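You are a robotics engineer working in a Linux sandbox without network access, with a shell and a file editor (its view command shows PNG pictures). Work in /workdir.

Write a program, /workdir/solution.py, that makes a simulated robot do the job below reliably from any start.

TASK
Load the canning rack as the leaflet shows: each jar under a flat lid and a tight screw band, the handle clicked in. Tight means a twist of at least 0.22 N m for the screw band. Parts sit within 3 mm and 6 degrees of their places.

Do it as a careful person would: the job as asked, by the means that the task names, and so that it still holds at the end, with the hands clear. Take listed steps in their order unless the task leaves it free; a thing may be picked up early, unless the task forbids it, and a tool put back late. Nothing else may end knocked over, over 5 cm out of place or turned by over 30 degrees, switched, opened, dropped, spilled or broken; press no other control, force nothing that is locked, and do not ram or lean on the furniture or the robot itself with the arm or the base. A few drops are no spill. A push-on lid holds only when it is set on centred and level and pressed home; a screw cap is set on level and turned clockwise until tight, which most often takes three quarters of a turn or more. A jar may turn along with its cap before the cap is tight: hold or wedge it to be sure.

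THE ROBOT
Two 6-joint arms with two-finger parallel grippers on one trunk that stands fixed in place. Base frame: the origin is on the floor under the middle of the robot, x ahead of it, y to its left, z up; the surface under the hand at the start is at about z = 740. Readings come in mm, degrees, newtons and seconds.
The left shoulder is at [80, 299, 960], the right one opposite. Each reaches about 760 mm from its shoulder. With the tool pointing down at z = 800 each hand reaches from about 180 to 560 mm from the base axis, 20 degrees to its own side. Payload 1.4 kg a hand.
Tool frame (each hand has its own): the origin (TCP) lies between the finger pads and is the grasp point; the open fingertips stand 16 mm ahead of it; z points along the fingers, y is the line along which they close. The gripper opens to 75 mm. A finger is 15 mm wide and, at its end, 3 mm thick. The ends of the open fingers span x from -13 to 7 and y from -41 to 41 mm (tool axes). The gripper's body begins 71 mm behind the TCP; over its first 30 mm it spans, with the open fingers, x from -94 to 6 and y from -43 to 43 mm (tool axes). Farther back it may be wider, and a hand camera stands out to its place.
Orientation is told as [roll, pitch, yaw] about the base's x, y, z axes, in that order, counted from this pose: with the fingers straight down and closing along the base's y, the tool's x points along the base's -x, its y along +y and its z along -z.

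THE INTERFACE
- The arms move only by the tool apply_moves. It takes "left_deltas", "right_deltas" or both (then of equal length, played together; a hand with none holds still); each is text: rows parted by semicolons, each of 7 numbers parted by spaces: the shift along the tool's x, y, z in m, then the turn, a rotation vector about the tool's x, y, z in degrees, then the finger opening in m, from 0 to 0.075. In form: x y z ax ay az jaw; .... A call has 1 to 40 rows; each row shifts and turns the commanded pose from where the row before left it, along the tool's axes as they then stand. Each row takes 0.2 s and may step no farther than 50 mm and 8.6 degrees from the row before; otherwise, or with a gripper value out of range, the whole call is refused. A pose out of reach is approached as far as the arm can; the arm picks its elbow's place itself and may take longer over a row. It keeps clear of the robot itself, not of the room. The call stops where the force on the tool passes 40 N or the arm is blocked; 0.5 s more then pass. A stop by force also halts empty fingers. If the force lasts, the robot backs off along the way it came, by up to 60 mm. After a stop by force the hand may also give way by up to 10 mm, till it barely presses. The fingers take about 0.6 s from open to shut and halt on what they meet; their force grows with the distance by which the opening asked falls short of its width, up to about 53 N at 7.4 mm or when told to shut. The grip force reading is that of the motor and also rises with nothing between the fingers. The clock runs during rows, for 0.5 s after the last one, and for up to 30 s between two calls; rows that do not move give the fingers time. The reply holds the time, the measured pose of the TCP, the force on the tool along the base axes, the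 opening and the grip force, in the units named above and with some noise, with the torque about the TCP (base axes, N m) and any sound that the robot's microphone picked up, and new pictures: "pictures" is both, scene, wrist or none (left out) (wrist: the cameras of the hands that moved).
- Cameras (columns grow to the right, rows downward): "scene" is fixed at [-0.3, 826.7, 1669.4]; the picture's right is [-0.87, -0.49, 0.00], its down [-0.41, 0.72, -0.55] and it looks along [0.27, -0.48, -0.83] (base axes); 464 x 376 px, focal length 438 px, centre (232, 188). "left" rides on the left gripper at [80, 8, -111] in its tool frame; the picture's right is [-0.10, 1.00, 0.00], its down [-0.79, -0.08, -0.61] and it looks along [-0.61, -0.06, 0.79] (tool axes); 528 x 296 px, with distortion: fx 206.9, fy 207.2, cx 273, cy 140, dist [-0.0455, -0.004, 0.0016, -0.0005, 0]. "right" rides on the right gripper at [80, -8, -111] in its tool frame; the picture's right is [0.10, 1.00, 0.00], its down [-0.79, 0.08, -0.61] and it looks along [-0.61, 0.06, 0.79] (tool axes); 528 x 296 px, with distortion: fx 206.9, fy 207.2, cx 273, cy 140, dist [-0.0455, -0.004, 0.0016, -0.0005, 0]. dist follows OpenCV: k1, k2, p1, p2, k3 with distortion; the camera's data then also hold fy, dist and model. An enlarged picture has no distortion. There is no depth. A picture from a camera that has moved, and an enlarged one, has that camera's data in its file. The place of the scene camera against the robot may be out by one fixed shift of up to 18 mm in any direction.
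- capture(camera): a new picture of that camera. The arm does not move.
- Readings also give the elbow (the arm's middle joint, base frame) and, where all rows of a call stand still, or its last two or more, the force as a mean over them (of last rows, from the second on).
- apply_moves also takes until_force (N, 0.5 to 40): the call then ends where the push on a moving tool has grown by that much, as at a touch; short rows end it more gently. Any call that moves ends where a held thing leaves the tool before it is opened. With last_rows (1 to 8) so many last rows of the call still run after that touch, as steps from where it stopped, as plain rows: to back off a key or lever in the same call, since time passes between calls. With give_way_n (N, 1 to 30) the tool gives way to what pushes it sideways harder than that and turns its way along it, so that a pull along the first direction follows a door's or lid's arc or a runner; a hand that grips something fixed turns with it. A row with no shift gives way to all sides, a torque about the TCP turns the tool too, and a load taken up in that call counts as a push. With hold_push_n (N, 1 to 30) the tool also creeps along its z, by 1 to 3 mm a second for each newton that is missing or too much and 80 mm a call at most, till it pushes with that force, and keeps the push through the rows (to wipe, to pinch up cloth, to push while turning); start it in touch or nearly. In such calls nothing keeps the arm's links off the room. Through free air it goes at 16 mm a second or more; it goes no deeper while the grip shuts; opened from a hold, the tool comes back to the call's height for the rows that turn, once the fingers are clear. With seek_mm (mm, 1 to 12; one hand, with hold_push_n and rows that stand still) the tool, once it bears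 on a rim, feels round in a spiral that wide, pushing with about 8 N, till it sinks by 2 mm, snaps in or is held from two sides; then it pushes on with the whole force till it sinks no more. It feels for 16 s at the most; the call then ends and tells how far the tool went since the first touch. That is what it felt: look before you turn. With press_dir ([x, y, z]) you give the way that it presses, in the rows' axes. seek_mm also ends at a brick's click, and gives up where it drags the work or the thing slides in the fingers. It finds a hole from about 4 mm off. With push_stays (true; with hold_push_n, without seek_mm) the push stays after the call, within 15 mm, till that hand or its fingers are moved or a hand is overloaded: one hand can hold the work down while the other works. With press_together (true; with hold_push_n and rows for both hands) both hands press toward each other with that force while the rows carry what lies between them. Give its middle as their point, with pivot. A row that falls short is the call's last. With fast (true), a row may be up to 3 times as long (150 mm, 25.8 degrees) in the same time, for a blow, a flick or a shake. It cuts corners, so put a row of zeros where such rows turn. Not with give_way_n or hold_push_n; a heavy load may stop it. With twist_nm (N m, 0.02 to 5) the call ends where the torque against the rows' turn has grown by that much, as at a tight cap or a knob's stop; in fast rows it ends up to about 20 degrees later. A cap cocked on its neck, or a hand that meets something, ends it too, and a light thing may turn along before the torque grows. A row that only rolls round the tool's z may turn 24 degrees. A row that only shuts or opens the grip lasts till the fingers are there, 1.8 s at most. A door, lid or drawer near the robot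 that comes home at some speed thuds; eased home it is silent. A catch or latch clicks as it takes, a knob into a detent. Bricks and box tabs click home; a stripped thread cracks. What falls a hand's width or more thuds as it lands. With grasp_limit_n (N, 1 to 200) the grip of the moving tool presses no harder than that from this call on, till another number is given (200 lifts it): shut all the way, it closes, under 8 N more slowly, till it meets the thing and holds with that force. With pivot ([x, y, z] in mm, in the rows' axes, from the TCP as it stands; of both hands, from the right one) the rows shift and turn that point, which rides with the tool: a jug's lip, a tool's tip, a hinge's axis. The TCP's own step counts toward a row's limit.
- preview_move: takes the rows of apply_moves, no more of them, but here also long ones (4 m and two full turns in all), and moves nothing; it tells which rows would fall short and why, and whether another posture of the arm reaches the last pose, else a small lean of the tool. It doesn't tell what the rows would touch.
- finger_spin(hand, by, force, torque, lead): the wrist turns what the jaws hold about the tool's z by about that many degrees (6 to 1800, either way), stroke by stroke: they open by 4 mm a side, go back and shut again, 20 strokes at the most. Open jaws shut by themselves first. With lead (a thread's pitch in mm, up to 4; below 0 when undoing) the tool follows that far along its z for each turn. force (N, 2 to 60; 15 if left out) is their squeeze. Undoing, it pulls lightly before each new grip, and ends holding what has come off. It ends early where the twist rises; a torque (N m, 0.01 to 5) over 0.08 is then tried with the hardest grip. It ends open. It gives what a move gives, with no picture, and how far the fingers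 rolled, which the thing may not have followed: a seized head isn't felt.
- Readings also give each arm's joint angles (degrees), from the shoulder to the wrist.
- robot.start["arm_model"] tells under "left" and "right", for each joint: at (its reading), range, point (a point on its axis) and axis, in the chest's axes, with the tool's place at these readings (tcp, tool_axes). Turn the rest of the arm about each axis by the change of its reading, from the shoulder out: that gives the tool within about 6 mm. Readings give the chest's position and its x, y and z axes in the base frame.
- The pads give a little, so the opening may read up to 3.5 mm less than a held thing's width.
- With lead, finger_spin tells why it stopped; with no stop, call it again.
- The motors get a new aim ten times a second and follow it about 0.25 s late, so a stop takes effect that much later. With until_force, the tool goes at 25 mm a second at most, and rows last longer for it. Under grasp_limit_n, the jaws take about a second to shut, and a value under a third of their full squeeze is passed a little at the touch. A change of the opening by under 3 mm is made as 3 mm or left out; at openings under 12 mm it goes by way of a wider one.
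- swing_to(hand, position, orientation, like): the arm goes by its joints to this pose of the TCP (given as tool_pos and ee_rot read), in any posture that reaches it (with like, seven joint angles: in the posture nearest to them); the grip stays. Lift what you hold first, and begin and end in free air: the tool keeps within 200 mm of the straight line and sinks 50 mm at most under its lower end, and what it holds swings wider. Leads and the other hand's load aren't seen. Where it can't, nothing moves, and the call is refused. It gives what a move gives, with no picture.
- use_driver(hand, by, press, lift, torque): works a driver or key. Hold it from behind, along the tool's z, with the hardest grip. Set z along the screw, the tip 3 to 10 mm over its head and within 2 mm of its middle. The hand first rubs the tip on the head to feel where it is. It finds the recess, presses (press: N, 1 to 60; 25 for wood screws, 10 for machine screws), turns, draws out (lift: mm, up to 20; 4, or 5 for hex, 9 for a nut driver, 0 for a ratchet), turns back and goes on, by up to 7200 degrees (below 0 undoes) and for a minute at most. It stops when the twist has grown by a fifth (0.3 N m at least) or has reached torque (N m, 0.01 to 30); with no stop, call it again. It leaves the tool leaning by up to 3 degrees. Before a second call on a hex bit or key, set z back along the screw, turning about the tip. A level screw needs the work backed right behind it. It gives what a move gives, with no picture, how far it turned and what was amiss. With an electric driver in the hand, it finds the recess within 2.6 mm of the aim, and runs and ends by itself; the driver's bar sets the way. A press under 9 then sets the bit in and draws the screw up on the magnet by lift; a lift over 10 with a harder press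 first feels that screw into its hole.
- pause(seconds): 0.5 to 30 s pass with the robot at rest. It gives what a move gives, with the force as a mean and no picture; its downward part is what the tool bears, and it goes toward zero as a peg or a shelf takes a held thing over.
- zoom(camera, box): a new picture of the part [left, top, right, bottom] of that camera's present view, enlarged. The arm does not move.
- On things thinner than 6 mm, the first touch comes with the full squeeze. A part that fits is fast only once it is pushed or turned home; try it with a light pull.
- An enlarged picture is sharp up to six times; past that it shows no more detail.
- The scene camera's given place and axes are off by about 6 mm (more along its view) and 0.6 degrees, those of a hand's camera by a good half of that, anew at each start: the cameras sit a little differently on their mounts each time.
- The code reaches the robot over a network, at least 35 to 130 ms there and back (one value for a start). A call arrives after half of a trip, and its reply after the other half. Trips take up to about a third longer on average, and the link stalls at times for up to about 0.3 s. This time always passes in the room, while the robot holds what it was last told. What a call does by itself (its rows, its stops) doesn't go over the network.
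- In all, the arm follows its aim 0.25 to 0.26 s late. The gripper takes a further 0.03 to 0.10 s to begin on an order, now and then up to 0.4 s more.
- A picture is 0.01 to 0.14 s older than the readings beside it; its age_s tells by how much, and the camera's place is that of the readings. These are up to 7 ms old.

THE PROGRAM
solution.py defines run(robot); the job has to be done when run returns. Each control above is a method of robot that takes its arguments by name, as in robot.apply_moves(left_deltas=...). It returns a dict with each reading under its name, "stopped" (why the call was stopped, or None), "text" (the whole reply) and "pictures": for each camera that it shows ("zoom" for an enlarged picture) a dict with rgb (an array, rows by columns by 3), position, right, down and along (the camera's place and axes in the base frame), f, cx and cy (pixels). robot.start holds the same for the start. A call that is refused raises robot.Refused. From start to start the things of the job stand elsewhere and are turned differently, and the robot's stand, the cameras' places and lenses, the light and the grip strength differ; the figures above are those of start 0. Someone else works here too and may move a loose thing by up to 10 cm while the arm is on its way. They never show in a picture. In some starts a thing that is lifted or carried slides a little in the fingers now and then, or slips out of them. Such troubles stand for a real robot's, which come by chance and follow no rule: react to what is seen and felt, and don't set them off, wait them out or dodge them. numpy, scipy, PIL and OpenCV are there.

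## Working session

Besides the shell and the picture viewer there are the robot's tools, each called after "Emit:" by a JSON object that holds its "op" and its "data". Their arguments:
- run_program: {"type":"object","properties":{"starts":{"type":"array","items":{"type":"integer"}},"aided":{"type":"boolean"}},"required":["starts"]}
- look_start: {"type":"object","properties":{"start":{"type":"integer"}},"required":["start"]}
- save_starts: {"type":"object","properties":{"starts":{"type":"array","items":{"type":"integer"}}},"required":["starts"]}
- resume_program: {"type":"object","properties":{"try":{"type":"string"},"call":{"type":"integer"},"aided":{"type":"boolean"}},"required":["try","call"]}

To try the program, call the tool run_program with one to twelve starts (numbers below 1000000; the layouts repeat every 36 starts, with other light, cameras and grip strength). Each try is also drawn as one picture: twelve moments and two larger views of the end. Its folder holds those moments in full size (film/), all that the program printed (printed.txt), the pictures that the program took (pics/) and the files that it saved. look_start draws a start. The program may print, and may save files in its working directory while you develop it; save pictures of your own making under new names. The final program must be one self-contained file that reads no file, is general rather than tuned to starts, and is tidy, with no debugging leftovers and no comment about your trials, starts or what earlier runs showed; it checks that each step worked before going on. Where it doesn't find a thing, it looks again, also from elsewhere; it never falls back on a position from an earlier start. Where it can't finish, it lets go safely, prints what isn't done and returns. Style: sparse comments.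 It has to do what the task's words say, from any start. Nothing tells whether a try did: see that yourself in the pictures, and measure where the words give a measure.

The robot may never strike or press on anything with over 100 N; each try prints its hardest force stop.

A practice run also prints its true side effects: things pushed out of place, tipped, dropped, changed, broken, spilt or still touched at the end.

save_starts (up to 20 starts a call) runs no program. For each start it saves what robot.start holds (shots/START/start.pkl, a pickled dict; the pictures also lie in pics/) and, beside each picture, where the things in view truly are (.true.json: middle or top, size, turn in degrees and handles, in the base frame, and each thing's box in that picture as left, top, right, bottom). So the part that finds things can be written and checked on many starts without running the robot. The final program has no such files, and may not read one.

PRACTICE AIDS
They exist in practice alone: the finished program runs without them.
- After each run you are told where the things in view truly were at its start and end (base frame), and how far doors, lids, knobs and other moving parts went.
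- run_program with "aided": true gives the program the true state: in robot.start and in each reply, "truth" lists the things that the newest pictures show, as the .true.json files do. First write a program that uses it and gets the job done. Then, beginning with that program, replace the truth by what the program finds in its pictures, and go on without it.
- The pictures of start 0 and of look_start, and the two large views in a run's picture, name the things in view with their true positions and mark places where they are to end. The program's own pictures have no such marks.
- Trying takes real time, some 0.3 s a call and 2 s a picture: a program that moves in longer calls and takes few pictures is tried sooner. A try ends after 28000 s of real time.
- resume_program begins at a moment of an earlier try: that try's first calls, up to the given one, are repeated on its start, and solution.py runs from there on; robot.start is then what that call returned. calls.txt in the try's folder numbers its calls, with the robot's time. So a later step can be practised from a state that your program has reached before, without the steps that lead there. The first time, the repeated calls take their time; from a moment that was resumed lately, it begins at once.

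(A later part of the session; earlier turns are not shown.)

```bash
cd /workdir/dev; cat m_arm.py
```

```text
# ---------------------------------------------------------------- the arms

class Failed(Exception):
    """A step did not work."""


FINGER_EDGE = np.array([[-26.7, 37.5, -11], [-6.4, 37.5, 15], [5, 37.5, 15.5], [6, 40, 15], [6, 42.7, 0], [6, 44.8, -12]])
# Outer points of a finger, y counted from its pad; and of the gripper's body and wrist
FINGER = np.array([[6, 3, 15.5], [-6, 3, 15.5], [6, 5, 0], [-18, 4, 0], [6, 9, -16], [-33, 6, -18],
                   [6, 16, -36], [-50, 10, -38], [6, 22, -58], [-25, 22, -58], [-70, 14, -60]])
BODY = np.array([[x, y, -71] for x in (6, -27, -60, -94) for y in (-45, -15, 15, 45)]
                + [[x, y, -130] for x in (-9, -79) for y in (-35, 35)])
STAND_CORNER = np.array([176.0, 470.0, 858.0])


class Arm:
    """One arm: a model of where it truly is, and moves that allow for its soft, sticky joints."""

    STIFFNESS = np.radians([80.0, 80, 80, 10, 10, 10])
    # degrees by which a joint trails its command: unloaded, and per N m as it sinks and as it lifts
    FRICTION = np.array([[0.3, 0.25, 0.3, 0.6, 0.5, 0.45], [0, 0.075, 0.09, 0.3, 0.3, 0], [0, 0.135, 0.15, 0.35, 0.3, 0]])
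    BREAKAWAY = np.array([0.15, 0.4, 0.3, 0.05, 0.22, 0.2])
    PLAY = np.array([0.25, 0.8, 0.8, 0.07, 0.05, 0.05])
    # joint offsets, flex, play, shift of the tool, turn of the camera, shift and lean of the whole
    PRIOR = np.r_[np.zeros(6), -0.04, -0.05, -0.05, -0.58, -0.66, -0.2, -0.125, 0, 0, 0, -0.02, -0.05, np.zeros(11)]
    SPREAD = np.r_[1, 1.5, 1.5, 3, 3, 3, 0.01, 0.04, 0.04, 0.2, 0.2, 0.01, 0.035, 0.01, 0.01, 0.02, 0.02, 0.03,
                   1, 1, 1, 0.35, 0.35, 0.35, 20, 20, 20, 0.5, 0.7]

    def __init__(self, robot, hand):
        self.robot, self.hand, self.side = robot, hand, SIDE[hand]
        self.base = np.array([60.0, 300.0 * self.side, 960.0])
        self.model = self.PRIOR.copy()
        self.load, self.held, self.snapped = 0.0, np.zeros((0, 3)), False
        self.take(robot.start)
        self.command, self.jaw = self.read, min(self.width, 75.0)
        picture = robot.start["pictures"][hand]
        self.mount = self.read[1].T @ (np.array(picture["position"]) - self.read[0])
        self.mount_axes = self.read[1].T @ np.array([picture[k] for k in ("right", "down", "along")]).T
        self.lens = View(picture, self.mount, self.mount_axes)

    def take(self, reply):
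        self.reply = reply
        angles = Rotation.from_euler("xyz", reply[self.hand + "_ee_rot"], degrees=True)
        self.read = np.array(reply[self.hand + "_tool_pos"], float), angles.as_matrix() @ DOWN
        self.q, self.width = inverse(self.side, *self.read), reply[self.hand + "_grip_width"]
        self.snapped |= any(sound in reply.get("text", "") for sound in ("snap", "click"))

    def lead(self):
        return inverse(self.side, *self.command) - self.q

    def state(self):
        """The joints' readings and the motors' torques."""
        return self.q, weight_torques(self.side, self.q) + self.STIFFNESS * self.lead()

    def slack(self, torques, model):
        """By how much the joints truly stand off their readings."""
        return model[:6] + model[6:12] * torques + model[12:18] * np.tanh(torques / self.PLAY)

    def pose(self, state=None, model=None):
        q, torques = state or self.state()
        m = self.model if model is None else model
        p, axes = forward(self.side, q + self.slack(torques, m))
        lean = rx(m[27]) @ ry(m[28])
        return self.base + m[24:27] + lean @ (p + axes @ m[18:21] - self.base), lean @ axes

    def point(self, offset):
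        p, axes = self.pose()
        return p + axes @ offset

    def camera(self, state=None, model=None):
        m = self.model if model is None else model
        p, axes = self.pose(state, m)
        # the mount is known against the fingertips, so the camera's own turn goes about them
        turn, tips = rot(m[21:24]), np.array([0, 0, 12.0])
        return p + axes @ (tips + turn @ (self.mount - tips)), axes @ turn @ self.mount_axes

    def joints(self, p, axes):
        """The true joint angles that give the tool this pose."""
        m = self.model
        lean = (rx(m[27]) @ ry(m[28])).T
        return inverse(self.side, self.base + lean @ (p - axes @ m[18:21] - self.base - m[24:27]), lean @ axes)

    def reaches(self, p, axes, margin=3.0):
        """Whether the joints allow a pose, and the hand keeps clear of the robot there."""
        q = self.joints(p, axes) - self.model[:6]
        within = (q > Q_LOW + margin).all() and (q < Q_HIGH - margin).all() and 35 + 2.5 * margin < q[2] < 153 - 2.5 * margin
        nearest = 172 + margin + np.clip(185 * axes[:, 2] @ polar(1, self.heading(p)), -25, 100)
        return bool(within and self.distance(p) > nearest and (p[0] > 350 or self.clears_stand(q, margin)))

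    def clears_stand(self, q, margin):
        p, axes = forward(self.side, q)
        points = p + np.concatenate(self.shape(68.0)) @ axes.T
        return ((points * [1, self.side, 1] - STAND_CORNER).max(1) > margin).all()

    def heading(self, p):
        return bearing(p - self.base)

    def distance(self, p):
        return float(flat(p[:2] - self.base[:2]))

    def drawn_in(self, p, axes, limit=1000.0):
        """The position, moved toward or away from the arm's base till it is in reach."""
        radius, heading = min(self.distance(p), limit), self.heading(p)
        radii = sorted(radius + np.arange(-300, 150, 5.0), key=lambda r: abs(r - radius))
        places = (at_height(self.base, p[2]) + polar(r, heading) for r in radii if r > 100)
        return next((place for place in places if self.reaches(place, axes)), p)

    def shape(self, opening):
        """Points on the fingers, and on the body and camera, in the tool's axes."""
        finger = FINGER + [0, opening / 2, 0]
        camera = self.mount + np.array(list(itertools.product((-21, 0, 21), (-21, 21), (-25, 0)))) @ self.mount_axes.T
        return np.r_[finger, finger * [1, -1, 1]], np.r_[BODY, camera]

    def picture(self, box=None):
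        if box is None:
            return self.robot.capture(camera=self.hand)["pictures"][self.hand]
        return self.robot.zoom(camera=self.hand, box=[int(v) for v in box])["pictures"]["zoom"]

    def look(self, *clouds):
        """A view without the hand's own parts; enlarged round some points if there are any."""
        box = None
        if clouds:
            pixels = self.lens.placed(*self.camera()).project(np.concatenate(clouds))
            size = np.array(self.lens.rgb.shape[1::-1])
            low, high = np.clip(pixels.min(0), 0, size - 30), np.clip(pixels.max(0), 30, size)
            box = [*low, *np.maximum(high, low + 30)]
        return self.blinded(View(self.picture(box), *self.camera()))

    def blinded(self, view):
        p, axes = self.pose()
        pad = np.array([[6, -1, 17], [-8, -1, 17], [-72, -1, -62], [6, -1, -20]])
        finger = np.r_[pad, FINGER + [0.5, 1.5, 0.5]] + [0, self.width / 2, 0]
        parts = [finger[finger[:, 2] > -17], finger[finger[:, 2] < -15]]
        parts += [part * [1, -1, 1] for part in parts] + [np.r_[BODY, [[6, 66, -55], [6, -66, -55]]]]
        return view.without(*(p + part @ axes.T for part in parts))

    def find_fingers(self):
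        """Measures where the camera sits against the open fingers."""
        view = View(self.picture([175, 85, 375, 175]), self.mount, self.mount_axes)
        points, tangents = along_line(FINGER_EDGE, 6)
        edges = np.r_[points, points * [1, -1, 1]], np.r_[tangents, tangents * [-1, 1, -1]]
        shifts = lattice(1.2, 12, 12, 12)
        shift = shifts[contrast(view, edges, shifts, np.eye(3), [-1, 0, 0], 0.6).argmax()]
        shift, _, share = fit_edges(view, edges, shift, np.eye(3), [5, 5, 5, 0.01, 0.01], (1, 0, 0))
        if share > 0.7:
            self.mount = self.mount - shift
        return share > 0.7

    def sighting(self, view, rack, ids, pixels):
        """Holes seen, weighted so that no view counts for more than the arm's model can be trusted."""
        holes = rack_holes(rack)[ids]
        nudged = [view.placed(view.p + v[:3], rot(v[3:]) @ view.axes).project(holes) - view.project(holes)
                  for v in np.diag([0.4, 0.4, 0.4, 0.08, 0.08, 0.08])]
        slopes = np.reshape(nudged, (6, -1))
        noise = 0.25 + 0.15 * view.scale(holes.mean(0))
        weights = np.linalg.inv(np.linalg.cholesky(slopes.T @ slopes + noise ** 2 * np.eye(2 * len(ids))))
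        return view, self.state(), ids, pixels, weights

    def calibrate(self, sightings, rack, rack_known):
        """Fits the model, and the rack's pose unless it is known, to holes seen from several postures."""
        q = inverse(self.side, self.base + [330, 0, -100], DOWN)
        nominal = q, weight_torques(self.side, q)

        def misfit(x):
            model = self.PRIOR + x[:-3] * self.SPREAD
            holes = rack_holes(rack + x[-3:])
            out = [weights @ (view.placed(*self.camera(state, model)).project(holes[ids]) - pixels).ravel()
                   for view, state, ids, pixels, weights in sightings]
            anchor = x[-3:] / 0.3 if rack_known else (self.pose(nominal, model)[0] - forward(self.side, q)[0]) / 6
            return np.r_[np.concatenate(out), x[:-3], anchor]

        fit = least_squares(misfit, np.r_[(self.model - self.PRIOR) / self.SPREAD, 0, 0, 0], method="lm")
        self.model = self.PRIOR + fit.x[:-3] * self.SPREAD
        return rack + fit.x[-3:], np.sqrt(np.mean(fit.fun ** 2))

    def send(self, aims, wait=3):
        """Plays joint aims as rows of tool steps, then stands still for some rows."""
        p, axes = self.command
        rows = []
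        for aim in aims:
            goal, goal_axes = forward(self.side, np.clip(aim, Q_LOW + 0.3, Q_HIGH - 0.3))
            turn = rotvec(axes.T @ goal_axes)
            n = int(max(np.linalg.norm(goal - p) / 49, np.linalg.norm(turn) / 8.5)) + 1
            shift = (goal - p) / n
            for _ in range(n):
                p = p + shift
                rows.append((np.r_[axes.T @ shift / 1000, turn / n], p, axes @ rot(turn / n)))
                axes = rows[-1][2]
        rows += [(np.zeros(6), p, axes)] * wait
        for k in range(0, len(rows), 40):
            part = rows[k:k + 40]
            text = ";".join(" ".join(f"{v:.6f}" for v in (*r[0], self.jaw / 1000)) for r in part)
            reply = self.robot.apply_moves(**{self.hand + "_deltas": text}, pictures="none")
            self.take(reply)
            self.command = part[-1][1:]
            if reply["stopped"] or "out of reach" in reply["text"]:
                self.resync()
                if reply["stopped"] or k + 40 < len(rows):
                    raise Failed(f"the {self.hand} arm stopped: {reply['stopped'] or 'out of reach'}")

    def anchor(self):
        """Sets the commanded pose outright, as rows near the arm's limits can shift it unannounced."""
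        p, axes = self.command
        angles = Rotation.from_matrix(axes @ DOWN).as_euler("xyz", degrees=True)
        try:
            self.take(self.robot.swing_to(hand=self.hand, position=p.tolist(), orientation=angles.tolist(),
                                          like=self.reply[self.hand + "_joint angles"]))
        except self.robot.Refused:
            pass

    def resync(self):
        """Commands the pose that the arm has, after a move that was cut short."""
        self.command = forward(self.side, self.q + self.sag(self.q))
        self.anchor()

    def sag(self, q, force=(0, 0, 0), moment=(0, 0, 0)):
        return wrench_torques(self.side, q, self.load * UP + force, moment) / self.STIFFNESS

    def push(self, force):
        """A downward push, cut to what the arm can give without taking itself to be blocked."""
        give = forward(self.side, self.q + wrench_torques(self.side, self.q, -UP) / self.STIFFNESS)[0] - self.read[0]
        return -min(force, 68 / np.linalg.norm(give)) * UP

    def drag(self, q, way):
        weight = weight_torques(self.side, q)
        return way * (self.FRICTION[0] + np.abs(weight) * np.where(way * weight > 0, self.FRICTION[2], self.FRICTION[1]))

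    def follow(self, poses, wait=3, force=(0, 0, 0), moment=(0, 0, 0)):
        """Goes through true poses while pushing and twisting as told."""
        last = self.q + self.slack(self.state()[1], self.model)
        way, aims = np.clip((self.lead() - self.sag(self.q)) / self.drag(self.q, 1), -1, 1), []
        for p, axes in poses:
            true = self.joints(p, axes)
            q = true - self.model[:6]
            way = np.clip(way + (true - last) / 0.15, -1, 1)
            lead = self.drag(q, way) + self.sag(q, force, moment)
            aims.append(true - self.slack(weight_torques(self.side, q) + self.STIFFNESS * lead, self.model) + lead)
            last = true
        self.send(aims, wait)

    def line(self, start, end, step=30.0, turn=7.0):
        """Poses from start to end, on a way that curves round the arm's base."""
        ends = []
        for p, axes in (start, end):
            angles = Rotation.from_matrix(rz(-self.heading(p)) @ axes @ DOWN).as_euler("ZYX", degrees=True)
            ends.append(np.r_[self.distance(p), self.heading(p), p[2], angles])
        change = ends[1] - ends[0]
        n = int(max(np.linalg.norm(end[0] - start[0]) / step, np.linalg.norm(change[3:] + [change[1], 0, 0]) / turn)) + 1
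        return [(at_height(self.base, z) + polar(r, heading), rz(heading + yaw) @ ry(pitch) @ rx(roll) @ DOWN)
                for r, heading, z, yaw, pitch, roll in np.linspace(*ends, n + 1)[1:]]

    def move(self, p, axes=None, step=30.0, wait=3, force=(0, 0, 0)):
        here = self.pose()
        self.follow(self.line(here, (p, here[1] if axes is None else axes), step), wait, force)

    def rise(self, height, step=15.0, wait=0):
        p, axes = self.pose()
        self.move(self.drawn_in(p + height * UP, axes), step=step, wait=wait)

    def slopes(self, offset):
        """How far a point that rides with the tool goes for a degree of each joint."""
        origins, axes = chain(self.side, self.q)[:2]
        return np.radians(np.cross(axes, self.read[0] + self.read[1] @ offset - origins)).T

    def trim(self, target, offset, within, level, tries=5):
        """Nudges a riding point to the target with short pulses, which beat the joints' sticking."""
        extra = np.zeros((2, 6))
        for count in range(tries + 1):
            slopes, step, error = self.slopes(offset), np.zeros(6), target - self.point(offset)
            step[[1, 3, 4]] = np.clip(np.linalg.solve(slopes[:, [1, 3, 4]], error), -2.5, 2.5)
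            sizes = np.abs(step) * np.linalg.norm(slopes, axis=0)
            if flat(sizes[3:5]) < within and sizes[1] < level or count == tries:
                return count < tries
            step[sizes < [0, level, 0, 0.55 * within, 0.55 * within, 0]] = 0
            way, start, sag = np.sign(step), self.q, self.sag(self.q)
            sense = (way > 0).astype(int), np.arange(6)
            pulse = self.drag(start, way) + way * (self.BREAKAWAY + extra[sense]) + step / [1, 1, 1, 0.72, 0.65, 1]
            self.send([start + sag + pulse] * 2 + [start + sag + 0.8 * step], 0)
            extra[sense] = np.clip(extra[sense] + 0.6 * way * (step - self.q + start), -0.4, 0.8)

    def settle(self, target, offset, axes, within=1.0, level=2.5, step=12.0):
        """Takes a point that rides with the tool to the target, as closely as asked."""
        for _ in range(2):
            self.move(target - axes @ offset, axes, step, 2)
            if np.linalg.norm(target - self.point(offset)) < 8:
                break
        return self.trim(target, offset, within, level)

    def arc(self, offset):
        """The way of a riding point, for each millimetre of height, when the shoulder alone turns."""
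        slope = self.slopes(offset)[:, 1]
        return slope / slope[2]

    def lower(self, offset, z, press):
        """Sinks by the shoulder alone, so that the other joints stay stuck where they were trimmed."""
        step = np.zeros(6)
        step[1] = max(self.point(offset)[2] - z, 1.0) / -self.slopes(offset)[2, 1]
        start = self.q + self.drag(self.q, np.sign(step))
        self.send([start + t * step + self.sag(self.q, -t * press * UP) for t in (0.4, 0.7, 1.0)], 1)

    def land(self, target, offset, axes, height, within, press):
        """Sets a riding point down on the target from some height; gives how far off it has come to rest."""
        self.move(target + height * UP - axes @ offset, axes, 15.0, 2)
        self.trim(target + height * self.arc(offset), offset, within, 0.45 * height, 6)
        self.lower(offset, target[2] - 1, press)
        return self.point(offset) - target

    def wiggle(self, swing, press):
        """Stirs with the wrist while pressing down."""
        start = self.q + self.sag(self.q, -press * UP) + [0, 1, 0, 0, 0, 0]
        self.send([start + swing * np.array([0, 0, 0, a, b, 0]) for a, b in ((1, 0), (0, 1), (-1, 0), (0, -1), (0, 0))], 0)

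    def grip(self, opening):
        self.jaw = opening
        self.send([], 1)
```

```bash
cd /workdir/dev; cat m_job.py
```

```text
# ---------------------------------------------------------------- knowing the table

RADIUS = {"jar": 28.0, "lid": 24.5, "band": 27.5, "handle": 14.0, "lying": 46.0, "post": 12.0}
HEIGHT = {"jar": 74.0, "lid": 5.0, "band": 14.0, "handle": 160.0}
LEVEL = {"jar": BOARD + 74, "lid": BOARD + 22, "band": BOARD + 11}
GRIP_DEPTH = {"jar": 30.0, "lid": 6.5, "band": 9.5, "handle": 27.0}
GRIP_WIDTH = {"jar": (51, 58), "lid": (44.5, 50), "band": (50.5, 56.5), "handle": (22, 30)}
OPENING = {"jar": 75.0, "lid": 63.0, "band": 68.0, "handle": 75.0}
SOCKET_TOP, RING_TOP, JAR_TOP, LID_TOP, BAND_TOP, BAND_SET = PLATE + np.array([24, 31, 74, 76.2, 79.0, 84.5])
# What a ring holds; a lid is ASKEW till it has been seen to lie level
EMPTY, JAR, ASKEW, LID, BAND, TIGHT = range(6)
PHASE = (0, 1, 1, 2, 2, 3)
HOOK_LEANS = (11.0, -11.0)
TWIST, THREAD_PITCH = 0.52, 4.8
TILTS = (-10, -5, 0, 5, 10, 15, 20, 25, 30, 34, 38, 41, 44, 46)
# Hand, distance and bearing from the arm's base, height, tilt, turn of the hand
JAR_VIEWS = [("left", 290, 25, 990, 0, 0), ("left", 430, 20, 990, 12, 0), ("left", 420, 48, 990, 15, 0),
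             ("left", 270, 58, 990, 0, 0), ("left", 380, 72, 990, 10, 0), ("left", 480, 35, 980, 25, 0),
             ("left", 220, 35, 990, -8, 0), ("left", 400, 5, 1000, 15, 30)]
LID_VIEWS = [("left", 330, -40, 960, 0, 0), ("left", 450, -42, 940, 12, 0), ("left", 400, -60, 950, 8, 0),
             ("left", 470, -26, 940, 18, 0), ("left", 250, -55, 960, -5, 0), ("left", 520, -45, 920, 22, 0)]
RIGHT_VIEWS = [("right", 330, 25, 960, 0, 0), ("right", 450, 15, 940, 15, 0), ("right", 450, 35, 940, 15, 0),
               ("right", 430, 52, 940, 20, 0), ("right", 400, 50, 960, 0, 70), ("right", 400, 50, 960, 10, -30)]
FAR_VIEWS = [("right", 530, 15, 900, 22, 0), ("right", 530, 33, 900, 22, 0), ("right", 400, 5, 930, 5, 0)]
PARKED = {"left": ("left", 260, 45, 1010, 0, 0), "right": ("right", 250, -30, 1010, 0, 0)}


@dataclass(eq=False)
class Thing:
    kind: str
    place: np.ndarray
    merit: float = 1.0
    axis: np.ndarray = field(default_factory=lambda: UP)

    @property
    def lean(self):
        return lean_of(self.axis)


def grip_point(kind, tilt):
    """Where the middle of a thing's top lies in the tool's axes when it is held well."""
    down = np.array([np.sin(np.radians(tilt)), 0, np.cos(np.radians(tilt))])
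    return np.array([np.clip(tilt / 20, -0.5, 1) * 3.5 - 0.5, 0, 15.5]) - GRIP_DEPTH[kind] * down


def solid(kind):
    if kind == "handle":
        return np.concatenate([circle(14), circle(14, -37)] + [circle(4, z, 90) for z in np.linspace(-60, -HEIGHT[kind], 6)])
    return np.r_[circle(RADIUS[kind]), circle(RADIUS[kind], -HEIGHT[kind])]


class Table:
    """What stands where, and how the arms get about without touching it."""

    def __init__(self, robot):
        self.left, self.right = Arm(robot, "left"), Arm(robot, "right")
        self.rack, self.plate = None, PLATE
        self.things, self.spots, self.misses, self.awkward = [], [], [], []
        self.levels = {kind: [z] for kind, z in LEVEL.items()}
        self.stage = [EMPTY] * 6
        self.working = self.right

    def ring(self, k, z):
        return at_height(self.rack, z + self.plate - PLATE) + polar(RING_RADIUS, self.rack[2] + 60 * k)

    def socket(self):
        return at_height(self.rack, SOCKET_TOP + self.plate - PLATE)

    def loose(self, kind):
        return [t for t in self.things if t.kind == kind]

    def obstacles(self, skip=None):
        rows = [(*t.place[:2], RADIUS[t.kind], t.place[2] + 28 * (t.kind == "lying")) for t in self.things]
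        rows += [(*self.ring(k, 0)[:2], 29, JAR_TOP + 5) for k in range(6) if self.stage[k] > EMPTY]
        rows = [r for r in rows if skip is None or flat(r[:2] - skip[:2]) > 15]
        return np.array(rows + [(0, 0, 0, 0) if self.rack is None else (*self.rack[:2], 125, RING_TOP)])

    def gap(self, arm, poses, obstacles, opening, carried=True):
        """The least distance between the hand, in any of these poses, and what stands about."""
        fingers, body = arm.shape(opening)
        local = np.r_[body, arm.held if carried else arm.held[:0], fingers]
        points = np.array([p + local @ axes.T for p, axes in poses])
        apart = np.maximum(flat(points[..., None, :2] - obstacles[:, :2]) - obstacles[:, 2], points[..., None, 2] - obstacles[:, 3])
        return min(apart.min(), points[:, :-len(fingers), 2].min() - BOARD)

    def travel(self, arm, p, axes, wait=0):
        """Moves through free air, as low and direct as what stands about allows."""
        if self.working is not arm:
            self.park(self.working)
            self.working = arm
        start, end, obstacles = arm.pose(), (arm.drawn_in(p, axes), axes), self.obstacles()
        wanted = min(25, self.gap(arm, [start], obstacles, arm.jaw), self.gap(arm, [end], obstacles, arm.jaw)) - 1
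        local = np.concatenate([*arm.shape(arm.jaw), arm.held])
        over_jars = JAR_TOP + 32 - min((local @ a.T)[:, 2].min() for _, a in (start, end))
        ways = [(0, 999), (35, 999), (70, 999), (35, 340), (110, 999), (110, 340), (170, 340)]
        paths = []
        for lift, lane in [(-999, 999)] * bool(flat(end[0] - start[0]) < 50) + ways:
            z = min(over_jars + lift, 1030)
            raised = [(arm.drawn_in(at_height(q, max(q[2], z)), a, lane), a) for q, a in (start, end)]
            corners = [start] + [c for c, e in zip(raised, (start, end)) if np.linalg.norm(c[0] - e[0]) > 8] + [end]
            path = [pose for a, b in zip(corners, corners[1:]) for pose in [a] * (a is not start) + arm.line(a, b, 40)]
            fine = [pose for a, b in zip(corners, corners[1:]) for pose in arm.line(a, b, 10)]
            paths.append((self.gap(arm, fine, obstacles, arm.jaw) - 50 * (not all(arm.reaches(*q, 0) for q in path)), path))
            if paths[-1][0] >= wanted:
                break
        gap, path = max(paths, key=lambda option: option[0])
        self.log("travel", len(paths), gap, wanted)  #D
        arm.follow(path, wait)
        arm.anchor()

    def go(self, viewpoint, wait=1):
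        hand, distance, turn, z, tilt, yaw = viewpoint
        arm = getattr(self, hand)
        self.travel(arm, at_height(arm.base, z) + polar(distance, turn), tool(turn + yaw, tilt), wait)
        return arm

    def park(self, arm):
        self.working = arm
        self.go(PARKED[arm.hand])

    def standing(self):
        """The jars on the board and in the rack, which hide what is behind them."""
        tops = [t.place for t in self.loose("jar")] + [self.ring(k, JAR_TOP + 3) for k in range(6) if self.stage[k] > EMPTY]
        return [top + solid("jar") for top in tops]

    def allowed(self, p):
        """On the table and within reach, but neither on the rack nor on the leaflet behind it."""
        dx, dy = p[:2] - self.rack[:2]
        near = min(self.left.distance(p), self.right.distance(p)) < 730
        return near and p[0] > 170 and np.hypot(dx, dy) > 130 and not (dx > 130 and -130 < dy < 170)

    def note(self, kind, merit, place):
        merit -= 0.15 * sum(t.kind == kind and flat(t.place - place) < 20 for t in self.misses)
        same = [t for t in self.loose(kind) if flat(t.place - place) < 1.4 * RADIUS[kind] + 5]
        if merit > max([t.merit for t in same], default=0.1):
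            self.things = [t for t in self.things if t not in same] + [Thing(kind, place, merit)]

    def scan(self, view, kinds):
        for kind in kinds:
            if kind == "handle":
                found = find_knob(view, self.allowed)
            elif kind == "lying":
                found = find_lying(view.without(*self.standing()), self.allowed)
            else:
                found = [fit for z in self.levels[kind] for fit in find_round(view, kind, z, self.allowed)]
            for fit in found:
                self.note(kind, *fit[:2])
        self.log("scan", [(t.kind, t.place, t.merit) for t in self.things if t.kind in kinds])  #D

    def search(self, viewpoints, kinds, enough, enlarged=False):
        for viewpoint in viewpoints:
            if enough():
                break
            arm = self.go(viewpoint)
            for box in ([70, 0, 290, 135], [240, 0, 460, 135], [170, 90, 380, 215]) if enlarged else (None,):
                self.scan(arm.blinded(View(arm.picture(box), *arm.camera())), kinds)

    def forget(self, *kinds):
        self.things = [t for t in self.things if t.kind not in kinds]

    def aim_at(self, arm, target, yaw, tilt, distance, lowest):
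        """Brings the camera to where the target shows in the free half of its picture."""
        for extra in range(0, 45, 3):
            axes = tool(arm.heading(target) + yaw, tilt + extra)
            p = target - axes @ (arm.mount + distance * np.array([-0.3, 0, 0.954]))
            p[2] = max(p[2], lowest)
            if arm.reaches(p, axes):
                break
        self.travel(arm, p, axes, 2)

    def rack_view(self, arm, radius=135):
        return arm.look(at_height(self.rack, PLATE) + circle(radius))

    def calibrate_left(self):
        arm, sightings, fingers = self.left, [], False
        arm.model = arm.PRIOR.copy()
        for distance, turn, tilt in ((300, -8, 0), (400, -8, 10), (300, 20, 0), (300, -35, 0), (230, -8, 0), (450, -8, 20)):
            self.go(("left", distance, turn, 1000, tilt, 0), 2)
            fingers = fingers or arm.find_fingers()
            view = arm.look()
            found = match_rack(view, arm.base + polar(distance + 90, turn), 260, np.arange(0, 60, 3))
            if found and fingers:
                sightings.append(arm.sighting(view, *found))
                self.rack, _ = arm.calibrate(sightings, found[0], False)
                break
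        else:
            raise Failed("the rack is not to be seen")
        plans = [(70, 0, 300), (35, 15, 260), (0, 25, 240), (-70, 0, 300), (0, 0, 230), (-40, 10, 280), (0, -8, 300), (50, 5, 320)]
        for count, (yaw, tilt, distance) in enumerate(plans):
            if count >= 5 and len(sightings) >= 6:
                break
            self.aim_at(arm, at_height(self.rack, PLATE), yaw, tilt, distance, 885 if abs(yaw) < 30 else 935)
            view = self.rack_view(arm, 160 if count == 0 else 135)
            found = match_rack(view, self.rack, 190, self.rack[2] + np.array([-6, -3, 0, 3, 6]))
            if found:
                sightings.append(arm.sighting(view, *found))
                self.rack, misfit = arm.calibrate(sightings, self.rack, False)
                self.log("cal", len(found[1]), self.rack, misfit)  #D
                if misfit > 2.5:
                    raise Failed("the rack has moved while the arm was measured by it")
        if len(sightings) < 4:
            raise Failed("the rack shows too seldom to measure the arm by it")

    def calibrate_right(self):
        arm, sightings, views, fingers = self.right, [], [], False
        arm.model = arm.PRIOR.copy()
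        for viewpoint in RIGHT_VIEWS:
            self.go(viewpoint, 2)
            fingers = fingers or arm.find_fingers()
            views.append((arm.look(), arm.state()))
            view = self.rack_view(arm, 145 if sightings else 175)
            found = match_rack(view, self.rack, 210, self.rack[2] + np.array([-6, -3, 0, 3, 6]))
            if found:
                sightings.append(arm.sighting(view, *found))
                _, misfit = arm.calibrate(sightings, self.rack, True)
                self.log("cal right", len(found[1]), misfit)  #D
        before = self.rack
        self.find_rack()
        if flat(self.rack - before) > 8:
            raise Failed("the rack has moved while the arm was measured by it")
        for view, state in views[:4]:
            self.scan(view.placed(*arm.camera(state)), ("lid", "band"))

    def track(self, view, within=14, turn=3.0, least=4):
        """Follows the rack by its holes; three of them do to tell that it has stayed."""
        rack, plate, count = track_rack(view, self.rack, within, turn)
        self.log("track", count, rack - self.rack, plate)  #D
        if count >= least:
            self.rack, self.plate = rack, plate
        return count >= least or (count >= 3 and flat(rack - self.rack) < 4)

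    def find_rack(self):
        """Looks for the rack again, where it was and round about."""
        arm = self.left
        for yaw, tilt, distance in ((0, -12, 290), (40, 0, 300), (-40, 0, 300), (0, 15, 330), (0, -12, 350)):
            self.aim_at(arm, at_height(self.rack, PLATE), yaw, tilt, distance, 900 if len(arm.held) == 0 else 950)
            if self.track(self.rack_view(arm, 150).without(*self.standing()), 20, 6.0, 5) or self.track(arm.look(), 120, 28.0, 7):
                return
        raise Failed("the rack is not to be seen")

    def stance(self, arm, kind, place, tilts, opening=None, across=None, top=None, margin=3.0, lean=0.0):
        """Cost, yaw and tilt of the best way for the hand to be round a thing at this place, also when it leans."""
        obstacles, best = self.obstacles(place), None
        for tilt, turn in itertools.product(tilts, (0, 15, -15, 30, -30, 45, -45, 60, -60, 75, -75, 90, -90)):
            yaw, held = arm.heading(place) + turn, grip_point(kind, tilt) if top is None else top
            cost = abs(tilt - 10) + 0.15 * abs(turn) + (0 if across is None else 150 * abs(polar(1, yaw + 90) @ across))
            cost += 30 * sum(flat(place - p) < 15 and abs(yaw - y) < 20 and abs(tilt - t) < 8 for p, y, t in self.awkward)
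            if best is not None and cost >= best[0]:
                continue
            poses = [(place - tool(yaw, t) @ held, tool(yaw, t)) for t in {tilt, tilt - lean}]
            raised = [(p + 20 * UP, axes) for p, axes in poses]
            if all(arm.reaches(*pose, margin) for pose in poses) and all(arm.reaches(*pose, margin - 3) for pose in raised):
                gap = self.gap(arm, poses + raised, obstacles, opening or OPENING[kind], False)
                # a nearly straight elbow makes the hand's height hard to set
                cost += 4 * max(0, 10 - gap) + 0.6 * max(0, 65 - min(arm.joints(*pose)[2] for pose in poses))
                if gap > 0 and (best is None or cost < best[0]):
                    best = cost, yaw, tilt
        return best

    def placing(self, kind, target, tilt, top=None, margins=(3.0, 0.0, -3.0)):
        """The yaw, and the lean for hooking a band, with which a thing held at this tilt can be set into the rack."""
        for margin, lean in itertools.product(margins, HOOK_LEANS if kind == "band" else (0.0,)):
            plan = self.stance(self.left, kind, target, [tilt], 64, top=top, margin=margin, lean=lean)
            if plan:
                return plan[1], lean

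    def free_spots(self, near, needed=42):
        """Level places where things have stood, and between them, with the roomiest and nearest first."""
        known = [s for s in self.spots if flat(s - near) < 330]
        pairs = itertools.combinations_with_replacement(known, 2)
        places = [at_height((a + b) / 2, BOARD) for a, b in pairs if flat(a - b) < 220]
        obstacles = self.obstacles()
        room = [(flat(p[:2] - obstacles[:, :2]) - obstacles[:, 2]).min() for p in places]
        order = np.argsort([self.left.distance(p) - 6 * min(r, needed + 13) for p, r in zip(places, room)])
        return [places[i] for i in order if room[i] > needed]
```

```bash
cd /workdir/dev; sed -n 1,400p m_work.py
```

```text
# ---------------------------------------------------------------- taking and putting down

@dataclass
class Hold:
    """A thing in the hand: the middle of its top and its axis in the tool's axes, and where and how it was taken."""
    kind: str
    top: np.ndarray
    axis: np.ndarray
    origin: np.ndarray
    taken: np.ndarray
    failures: int = 0

    @property
    def tilt(self):
        """The hand's tilt that holds it upright."""
        return float(np.degrees(np.arctan2(-self.axis[0], -self.axis[2])))

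    @property
    def foot(self):
        return self.top - HEIGHT[self.kind] * self.axis


class Handling(Table):
    """Finds loose things, takes them and moves them about on the boards."""

    def __init__(self, robot):
        super().__init__(robot)
        self.hold = None

    def locate(self, arm, kind, guess, within=16, depth=6.0, axis=UP):
        """Top and axis of a thing that should be near the guess."""
        reach = RADIUS[kind] + within + 4
        view = arm.look(guess + circle(reach, 4), guess + circle(reach, -40 if kind == "handle" else -10))
        if kind == "handle":
            merit, centre = measure_knob(view, guess, within, depth)
            self.log("locate", kind, centre, merit)  #D
            return (view.onto(centre, (centre[2] + KNOB_TOP) / 2), UP) if merit > 0.45 else None
        return identify(view, kind, guess, within, depth, axis)

    def holding(self, arm, kind):
        low, high = GRIP_WIDTH[kind]
        return low < arm.width < high

    def release(self, arm, opening=75.0):
        arm.load, arm.held, self.hold = 0.0, arm.held[:0], None
        arm.grip(opening)

    def close_on(self, arm, thing, kind, top, axis):
        """Shuts the fingers on a thing whose top and axis are given, and lifts it."""
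        arm.grip(0.0)
        self.log("width", arm.width)  #D
        if not self.holding(arm, kind):
            raise Failed(f"the fingers missed the {kind}")
        self.things.remove(thing)
        if kind == "lid" and abs(top[2] - LEVEL[kind]) < 8:
            self.things.append(Thing("post", top - 3 * UP))
        if abs(top[2] - LEVEL.get(kind, 0) - 2) < 6 and thing.lean < 3:
            self.spots.append(top)
        p, axes = arm.pose()
        origin, top, axis = top, (top - p) @ axes * [1, 0, 1], axis @ axes * [1, 0, 1]
        self.hold = Hold(kind, top, axis / np.linalg.norm(axis), origin, axes)
        arm.load = {"jar": 2.5, "handle": 0.7}.get(kind, 0.0)
        arm.held = top + solid(kind) @ levelling(self.hold.axis)
        arm.rise(45 if kind == "handle" else 32, 10.0)

    def grasp(self, arm, thing, tilts):
        if thing.lean < 5:
            return self.stance(arm, thing.kind, thing.place, tilts)
        return self.stance(arm, thing.kind, thing.place, [t for t in tilts if t + thing.lean < 47], across=thing.axis * [1, 1, 0])

    def pick(self, arm, thing, tilts):
        """Looks at a thing from close by and takes it, if it is there."""
        kind = thing.kind
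        above, within = GRIP_DEPTH[kind] + 30, 22 if kind == "handle" else 16
        arm.jaw = 75.0
        for _ in range(3):
            plan = self.grasp(arm, thing, tilts)
            if plan is None:
                return
            axes, top = tool(*plan[1:]), grip_point(kind, plan[2])
            self.travel(arm, thing.place + above * UP - axes @ top, axes)
            found = self.locate(arm, kind, thing.place, within, axis=thing.axis)
            if found is None:
                self.aim_at(arm, thing.place, 0, 0, 190, thing.place[2] + 60)
                found = self.locate(arm, kind, thing.place, within + 8)
                if found is None:
                    return self.look_about(arm, thing)
                self.travel(arm, found[0] + above * UP - axes @ top, axes)
            same = flat(found[0] - thing.place) < 10 and (thing.lean > 5 or lean_of(found[1]) < 5)
            thing.place, thing.axis, thing.merit = *found, max(thing.merit, 0.9)
            if same:
                break
        self.log("pick", arm.hand, kind, thing.place, plan)  #D
        place = thing.place + GRIP_DEPTH[kind] * (UP - thing.axis)
        arm.jaw = OPENING[kind]
        for _ in range(3):
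            arm.settle(place + (GRIP_DEPTH[kind] + 7) * UP, top, axes, 2.5, 6.0, 20.0)
            arm.settle(place, top, axes, 1.5, 4.0 if GRIP_DEPTH[kind] > 20 else 2.5)
            error = arm.point(top) - place
            self.log("at", error, arm.q[2])  #D
            if flat(error) < 5 and -7 < error[2] < max(3.5, GRIP_DEPTH[kind] / 4):
                return self.close_on(arm, thing, kind, thing.place, thing.axis)
        self.awkward.append((place, *plan[1:]))
        raise Failed(f"the fingers do not get round the {kind}")

    def look_about(self, arm, missing):
        """Searches from higher up where a thing has gone; what shows at its old place is trusted less."""
        self.things.remove(missing)
        self.misses.append(missing)
        self.aim_at(arm, missing.place, 0, 0, 260, 960)
        self.scan(arm.look(), (missing.kind,))

    def check_hold(self, arm, view):
        """Measures anew how the thing sits in the fingers; tells whether it showed."""
        hold, (p, axes) = self.hold, arm.pose()
        if not self.holding(arm, hold.kind):
            raise Failed(f"the {hold.kind} has slipped out")
        centre, own, share = measure(view, hold.kind, p + axes @ hold.top, 10, 4.0, levelling(axes @ hold.axis).T)
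        if hold.kind == "jar":
            fits = [fit_round(view, "jar", centre, 4.0, 3.0, rot(lean * axes[:, 1]) @ own) for lean in (0, -4, 4, -8, 8)]
            centre, own, share = max(fits, key=lambda fit: fit[2])
        self.log("hold", hold.top, (centre - p) @ axes, share, rotvec(own))  #D
        seen = share > (0.8 if hold.kind == "jar" else 0.55) and abs((centre - p) @ axes[:, 1]) < 3
        if seen:
            hold.top, hold.axis = (centre - p) @ axes, own[:, 2] @ axes
        return seen

    def put_down(self, arm, places):
        """Stands the held thing with its top at the first of these places that suits, or else where it was taken."""
        hold = self.hold
        plans = ((place, self.stance(arm, hold.kind, place, [hold.tilt], top=hold.top)) for place in places)
        place, axes = next(((place, tool(*plan[1:])) for place, plan in plans if plan), (hold.origin, hold.taken))
        self.travel(arm, place + 35 * UP - axes @ hold.top, axes)
        arm.settle(place + 8 * UP, hold.top, axes, 1.0 if hold.kind == "lid" else 4.0, 5.0)
        arm.move(place - {"lid": 1, "band": 3}.get(hold.kind, 6) * UP - axes @ hold.top, axes, 4.0, 1)
        self.log("put down", hold.kind, place, arm.point(hold.top) - place)  #D
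        self.things = [t for t in self.things if t.kind != "post" or flat(t.place - place) > 10]
        self.things.append(Thing(hold.kind, at_height(arm.point(hold.top), place[2]), 2.0))
        arm.move(arm.pose()[0], wait=0)
        self.release(arm, OPENING[hold.kind])
        arm.rise(GRIP_DEPTH[hold.kind] + 25)

    def resting_places(self):
        """Where the top of the held thing could stand, those nearest to the left arm first."""
        kind, origin = self.hold.kind, self.hold.origin
        if kind == "handle":
            return [origin]
        if kind == "lid":
            return sorted((t.place + 3 * UP for t in self.loose("post")), key=self.left.distance)
        return [spot + HEIGHT[kind] * UP for spot in self.free_spots(origin)]

    def find(self, kind):
        """The loose things of a kind; the table is searched if none is known."""
        views = {"jar": JAR_VIEWS, "handle": JAR_VIEWS, "lid": LID_VIEWS, "band": LID_VIEWS[:4] + FAR_VIEWS}[kind]
        kinds = ("jar", "lying") if kind == "jar" else (kind,)

        def any_of(least):
            return lambda: any(t.merit > least for k in kinds for t in self.loose(k))

        self.search(views, kinds, any_of(0.45))
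        self.search(views, kinds, any_of(0), True)
        self.search(LID_VIEWS[:4] + JAR_VIEWS[:4], kinds, any_of(0))
        if not any_of(0)():
            raise Failed(f"no {kind} is to be seen")
        return [t for k in kinds for t in self.loose(k)]

    def suits(self, kind, target):
        """Whether what is held can be taken to the target as it is."""
        hold = self.hold
        fit = hold.kind == kind and self.working is self.left and (hold.failures < 2 or kind == "handle")
        return fit and self.placing(kind, target, hold.tilt, hold.top) is not None

    def carrying_tilts(self, kind, target, margin):
        leans = {t: plan[1] for t in TILTS for plan in [self.placing(kind, target, t, margins=[margin])] if plan}
        return [t for t in leans if leans[t] != HOOK_LEANS[1]] or list(leans)

    def fetch(self, kind, target):
        """Takes a thing of a kind in a way that suits the target; brings it nearer first if need be."""
        left, tilts = self.left, next(filter(None, (self.carrying_tilts(kind, target, m) for m in (4.5, 2.0, -1.0))), [])
        roomy = [t for t in self.carrying_tilts(kind, target, 7.0) if t in tilts]
        for _ in range(10):
            if self.hold and self.suits(kind, target):
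                return
            if self.hold:
                places = self.resting_places()
                self.put_down(self.working, itertools.chain((p for p in places if self.stance(left, kind, p, tilts)), places))
            things = self.find(kind)
            sure = [t for t in things if t.merit > 0.45] or things
            upright = sorted((t for t in sure if t.kind == kind), key=lambda t: 20 * t.lean - left.distance(t.place))
            direct = next(((t, some) for t in upright for some in (roomy, tilts) if self.grasp(left, t, some)), None)
            options = [] if direct else [(plan[0], t, arm) for t in upright for arm in (left, self.right)
                                         for plan in [self.grasp(arm, t, TILTS)] if plan]
            if direct:
                self.pick(left, *direct)
            elif options:
                _, thing, arm = min(options, key=lambda option: option[0])
                self.pick(arm, thing, TILTS)
            elif upright:
                self.draw_nearer(*min(itertools.product((left, self.right), upright), key=lambda o: o[0].distance(o[1].place)))
            else:
                self.stand_up(max(sure, key=lambda t: t.merit))
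        raise Failed(f"no {kind} could be brought within reach")

    def draw_nearer(self, arm, thing):
        """Drags a band that no hand can grip a little way, slantwise to the boards' edges, with the shut fingertips inside it."""
        heading, tips = arm.heading(thing.place), np.array([0, 0, 15.5])
        away = polar(1, heading + np.clip(2 * heading, -45, 45))
        self.aim_at(arm, thing.place, 0, 20, 230, 860)
        found = self.locate(arm, thing.kind, thing.place, 20)
        if found is None:
            return self.look_about(arm, thing)
        start = found[0] - 6 * (away + UP)
        poses = (tool(heading, tilt) @ rz(roll) for tilt in range(40, 66, 3) for roll in (0, 70, -70))
        axes = next((a for a in poses if arm.reaches(start - a @ tips, a) and arm.reaches(start + 30 * UP - a @ tips, a, 0)
                     and self.gap(arm, [(start - a @ tips, a)], self.obstacles(found[0]), 0.0) > 3), None)
        if thing.kind != "band" or axes is None:
            raise Failed(f"a {thing.kind} is out of reach")
        self.log("draw nearer", arm.hand, found[0])  #D
        arm.jaw = 0.0
        self.travel(arm, start + 30 * UP - axes @ tips, axes)
        arm.settle(start + 12 * UP, tips, axes, 2.0, 4.0)
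        arm.settle(start, tips, axes, 3.0, 2.0)
        arm.move(start - 32 * away - axes @ tips, axes, 5.0, 1, -2 * UP)
        arm.move(arm.pose()[0] + 6 * away + 40 * UP, axes, 10.0, 0)
        arm.jaw, thing.place = 75.0, found[0] - 24 * away

    def lying_grips(self, arm, middle, mouth, lenient=True):
        """Ways to take a jar on its side, the easiest first: cost, the tool's pose, and whether it can then be stood up."""
        obstacles, grips = self.obstacles(middle), []
        skews = [(0, 0)] + [(s, r) for s in (0, 12, -12, 22, -22) for r in (0, 10, -10) if s or r] * lenient
        for (skew, roll), back, tilt, along in itertools.product(skews, (0, 1), range(-40, 51, 5), (6, -12)[:1 + lenient]):
            axes = rot(polar(roll, mouth)) @ tool(mouth + 180 * back + skew, tilt)
            p = middle + polar(along, mouth) - axes @ [-3, 0, 2]
            if arm.reaches(p, axes) and arm.reaches(p + 20 * UP, axes, 0):
                gap = self.gap(arm, [(p, axes), (p + 25 * UP, axes)], obstacles, 75.0, False)
                stands = -45 <= (tilt - 90 if back else tilt + 90) <= 55 and not roll and along > 0
                if gap > 0:
                    cost = abs(skew) + abs(roll) - 0.5 * along + 0.2 * abs(tilt - 15) + 2 * max(0, 8 - gap) - 40 * stands
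                    grips.append((cost, p, axes, stands))
        return sorted(grips, key=lambda grip: grip[0])

    def stand_up(self, thing):
        """Stands a lying jar on the board, or first lays it where the hand can do that."""
        arm = self.left
        arm.jaw = 75.0
        for _ in range(2):
            self.aim_at(arm, thing.place, 0, 0, 200, 880)
            view = arm.look(thing.place + circle(75, 30), thing.place + circle(75, -28))
            merit, middle, mouth = measure_lying(view, thing.place, 21)
            self.log("lying", merit, middle, mouth)  #D
            if merit < 0.4:
                return self.look_about(arm, thing)
            moved, thing.place = flat(middle - thing.place), middle
            if moved < 15:
                break
        grips = self.lying_grips(arm, middle, mouth)
        if not grips:
            raise Failed("the lying jar is out of reach")
        _, p, axes, stands = grips[0]
        self.log("lying grip", grips[0][0], rotvec(axes @ DOWN), stands)  #D
        self.travel(arm, p + 65 * UP, axes)
        arm.settle(p + 38 * UP, np.zeros(3), axes, 2.0, 6.0, 20.0)
        arm.settle(p, np.zeros(3), axes, 2.0, 3.0)
        self.close_on(arm, thing, "jar", middle + polar(37, mouth), polar(1, mouth))
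        if stands:
            self.put_down(arm, self.resting_places())
        else:
            self.lay_down(arm)

    def lay_down(self, arm):
        """Lays the held jar where, and turned so that, it can be taken for standing up."""
        hold, axes = self.hold, arm.pose()[1]
        options, centre, across = [], hold.top - 37 * hold.axis, bearing(axes[:, 1])
        level = rz(90 - across) @ levelling(np.cross(axes[:, 1], polar(1, across + 90))) @ axes
        for spot, turn in itertools.product(self.free_spots(hold.origin, 55)[:8], range(-90, 91, 15)):
            axes = rz(arm.heading(spot) + turn) @ level
            p, mouth = spot + 28 * UP - axes @ centre, bearing(axes @ hold.axis)
            if arm.reaches(p, axes) and self.gap(arm, [(p, axes)], self.obstacles(), 75.0, False) > 3:
                count = sum(g[3] for d in (-12, 0, 12) for g in self.lying_grips(arm, spot + 28 * UP, mouth + d, False))
                options.append((count, p, axes))
        count, p, axes = max(options, key=lambda option: option[0], default=[0] * 3)
        if not count:
            raise Failed("no room to turn the lying jar")
        self.log("lay down", count, p)  #D
        self.travel(arm, p + 35 * UP, axes)
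        arm.move(p + 8 * UP, axes)
        arm.move(p - 5 * UP, axes, 4.0, 1)
        arm.move(arm.pose()[0], wait=1)
        self.things.append(Thing("lying", at_height(arm.point(centre), BOARD + 28), 2.0))
        self.release(arm)
        arm.rise(60)

    def survey_jars(self):
        self.forget("jar", "lying", "handle")
        self.search(JAR_VIEWS[:4], ("jar", "handle"), lambda: False)
        self.search(JAR_VIEWS[4:], ("jar", "handle"), lambda: self.loose("handle"))

    def recover(self):
        """Gets the hand into free air, and looks for what it may have lost."""
        arm, hold = self.working, self.hold
        if hold:
            arm.grip(0.0)
        if hold and self.holding(arm, hold.kind):
            hold.failures += 1
            return arm.rise(50)
        last_seen = arm.pose()[0]
        self.release(arm)
        arm.rise(60)
        if hold and hold.kind in ("jar", "handle"):
            self.survey_jars()
        elif hold:
            self.levels["lid"] = [LEVEL["lid"]] + [BOARD + 2] * (hold.kind == "lid" or len(self.levels["lid"]) > 1)
            for place in (hold.origin, last_seen):
                self.aim_at(arm, at_height(place, BOARD), 0, 0, 240, 930)
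                self.scan(arm.look(), (hold.kind,))


# ---------------------------------------------------------------- the job

class Job(Handling):
    def __init__(self, robot):
        super().__init__(robot)
        self.prepared = self.handle_in = False
        self.reseated = [0] * 6

    def prepare(self):
        self.left.resync()
        self.right.resync()
        self.calibrate_left()
        self.calibrate_right()
        self.survey_jars()
        self.prepared = True

    def approach(self, target, ahead, above):
        """Carries the held thing to where the camera sees the target past it."""
        hold = self.hold
        plan = self.placing(hold.kind, target, hold.tilt, hold.top)
        if plan is None:
            raise Failed(f"the {hold.kind} can't reach its place as it is held")
        axes = tool(plan[0], hold.tilt)
        offset = -axes @ [ahead, 0, above]
        self.travel(self.left, target + at_height(offset, max(offset[2], 0.9 * above)) - axes @ hold.top, axes)
        return axes

    def load_jar(self, k):
        arm = self.left
        self.fetch("jar", self.ring(k, JAR_TOP))
        hold = self.hold
        for shift in ([0, 0], [0, 0], [3.5, 0], [-3.5, 0], [0, 3], [0, -3], [7, 0], [-7, 0]):
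            axes = self.approach(self.ring(k, JAR_TOP), 20, 95)
            self.check_hold(arm, arm.look(arm.point(hold.top) + circle(38)))
            if not self.track(self.rack_view(arm).without(arm.point(hold.top) + 1.05 * solid("jar"), *self.standing())):
                self.find_rack()
                axes = self.approach(self.ring(k, JAR_TOP), 0, 95)
            axes = levelling(axes @ hold.axis) @ axes
            foot, ring = hold.foot, self.ring(k, RING_TOP) + rz(bearing(axes[:, 1]) - 90) @ [*shift, 0]
            if any(self.stage):
                arm.settle(ring + 52 * UP, foot, axes, 5.0, 9.0, 20.0)
            arm.settle(ring + 7 * UP, foot, axes, 0.8, 3.5, 15.0)
            self.log("over ring", arm.point(foot) - ring)  #D
            arm.move(ring - 14 * UP - axes @ foot, axes, 5.0, 2)
            self.log("in ring", arm.point(foot) - ring)  #D
            if arm.point(foot)[2] < ring[2] - 7:
                break
            arm.rise(30)
        else:
            raise Failed("the jar does not go into its ring")
        arm.move(self.ring(k, PLATE - 4) - axes @ foot, axes, 6.0, 2)
        self.log("down", arm.point(foot) - self.ring(k, PLATE))  #D
        self.stage[k] = JAR
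        self.release(arm)
        arm.rise(60, wait=3)
        found = self.locate(arm, "jar", self.ring(k, JAR_TOP), 8, 3.0)
        if found is None or flat(found[0] - self.ring(k, 0)) > 8:
            self.review(k)

    def over_jar(self, k, below):
        """Carries a lid or band over a jar; gives the top and axis of what is below, and the hand's axes that hold it level."""
        arm, hold = self.left, self.hold
        for attempt in range(3):
            guess = self.ring(k, LID_TOP if below == "lid" else JAR_TOP)
            axes = self.approach(self.ring(k, BAND_SET if below == "lid" else JAR_TOP), 28 + 8 * attempt, 46)
            view = arm.look(arm.point(hold.top) + circle(34), guess + circle(40), guess + circle(40, -10))
            if not (self.check_hold(arm, view) or attempt) or lean_of(axes @ hold.axis) > 6:
                continue
            found = identify(view.without(arm.point(hold.top) + 1.03 * solid(hold.kind)), below, guess, 12, 3.0)
            if found:
                return *found, levelling(axes @ hold.axis) @ axes
            self.find_rack()
        self.review(k)
        raise Failed(f"the {hold.kind} can't be lined up with its jar")

    def load_lid(self, k):
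        """Lets a lid fall the last few millimetres, so that the fingers keep clear of the jar's neck."""
        arm = self.left
        self.fetch("lid", self.ring(k, JAR_TOP))
        hold = self.hold
        mouth, _, axes = self.over_jar(k, "jar")
        tips = max(hold.axis @ (hold.top - [x, 0, 15.5]) for x in (-6, 5))
        rest = mouth + (max(HEIGHT["lid"], tips) + 1.5) * UP
```

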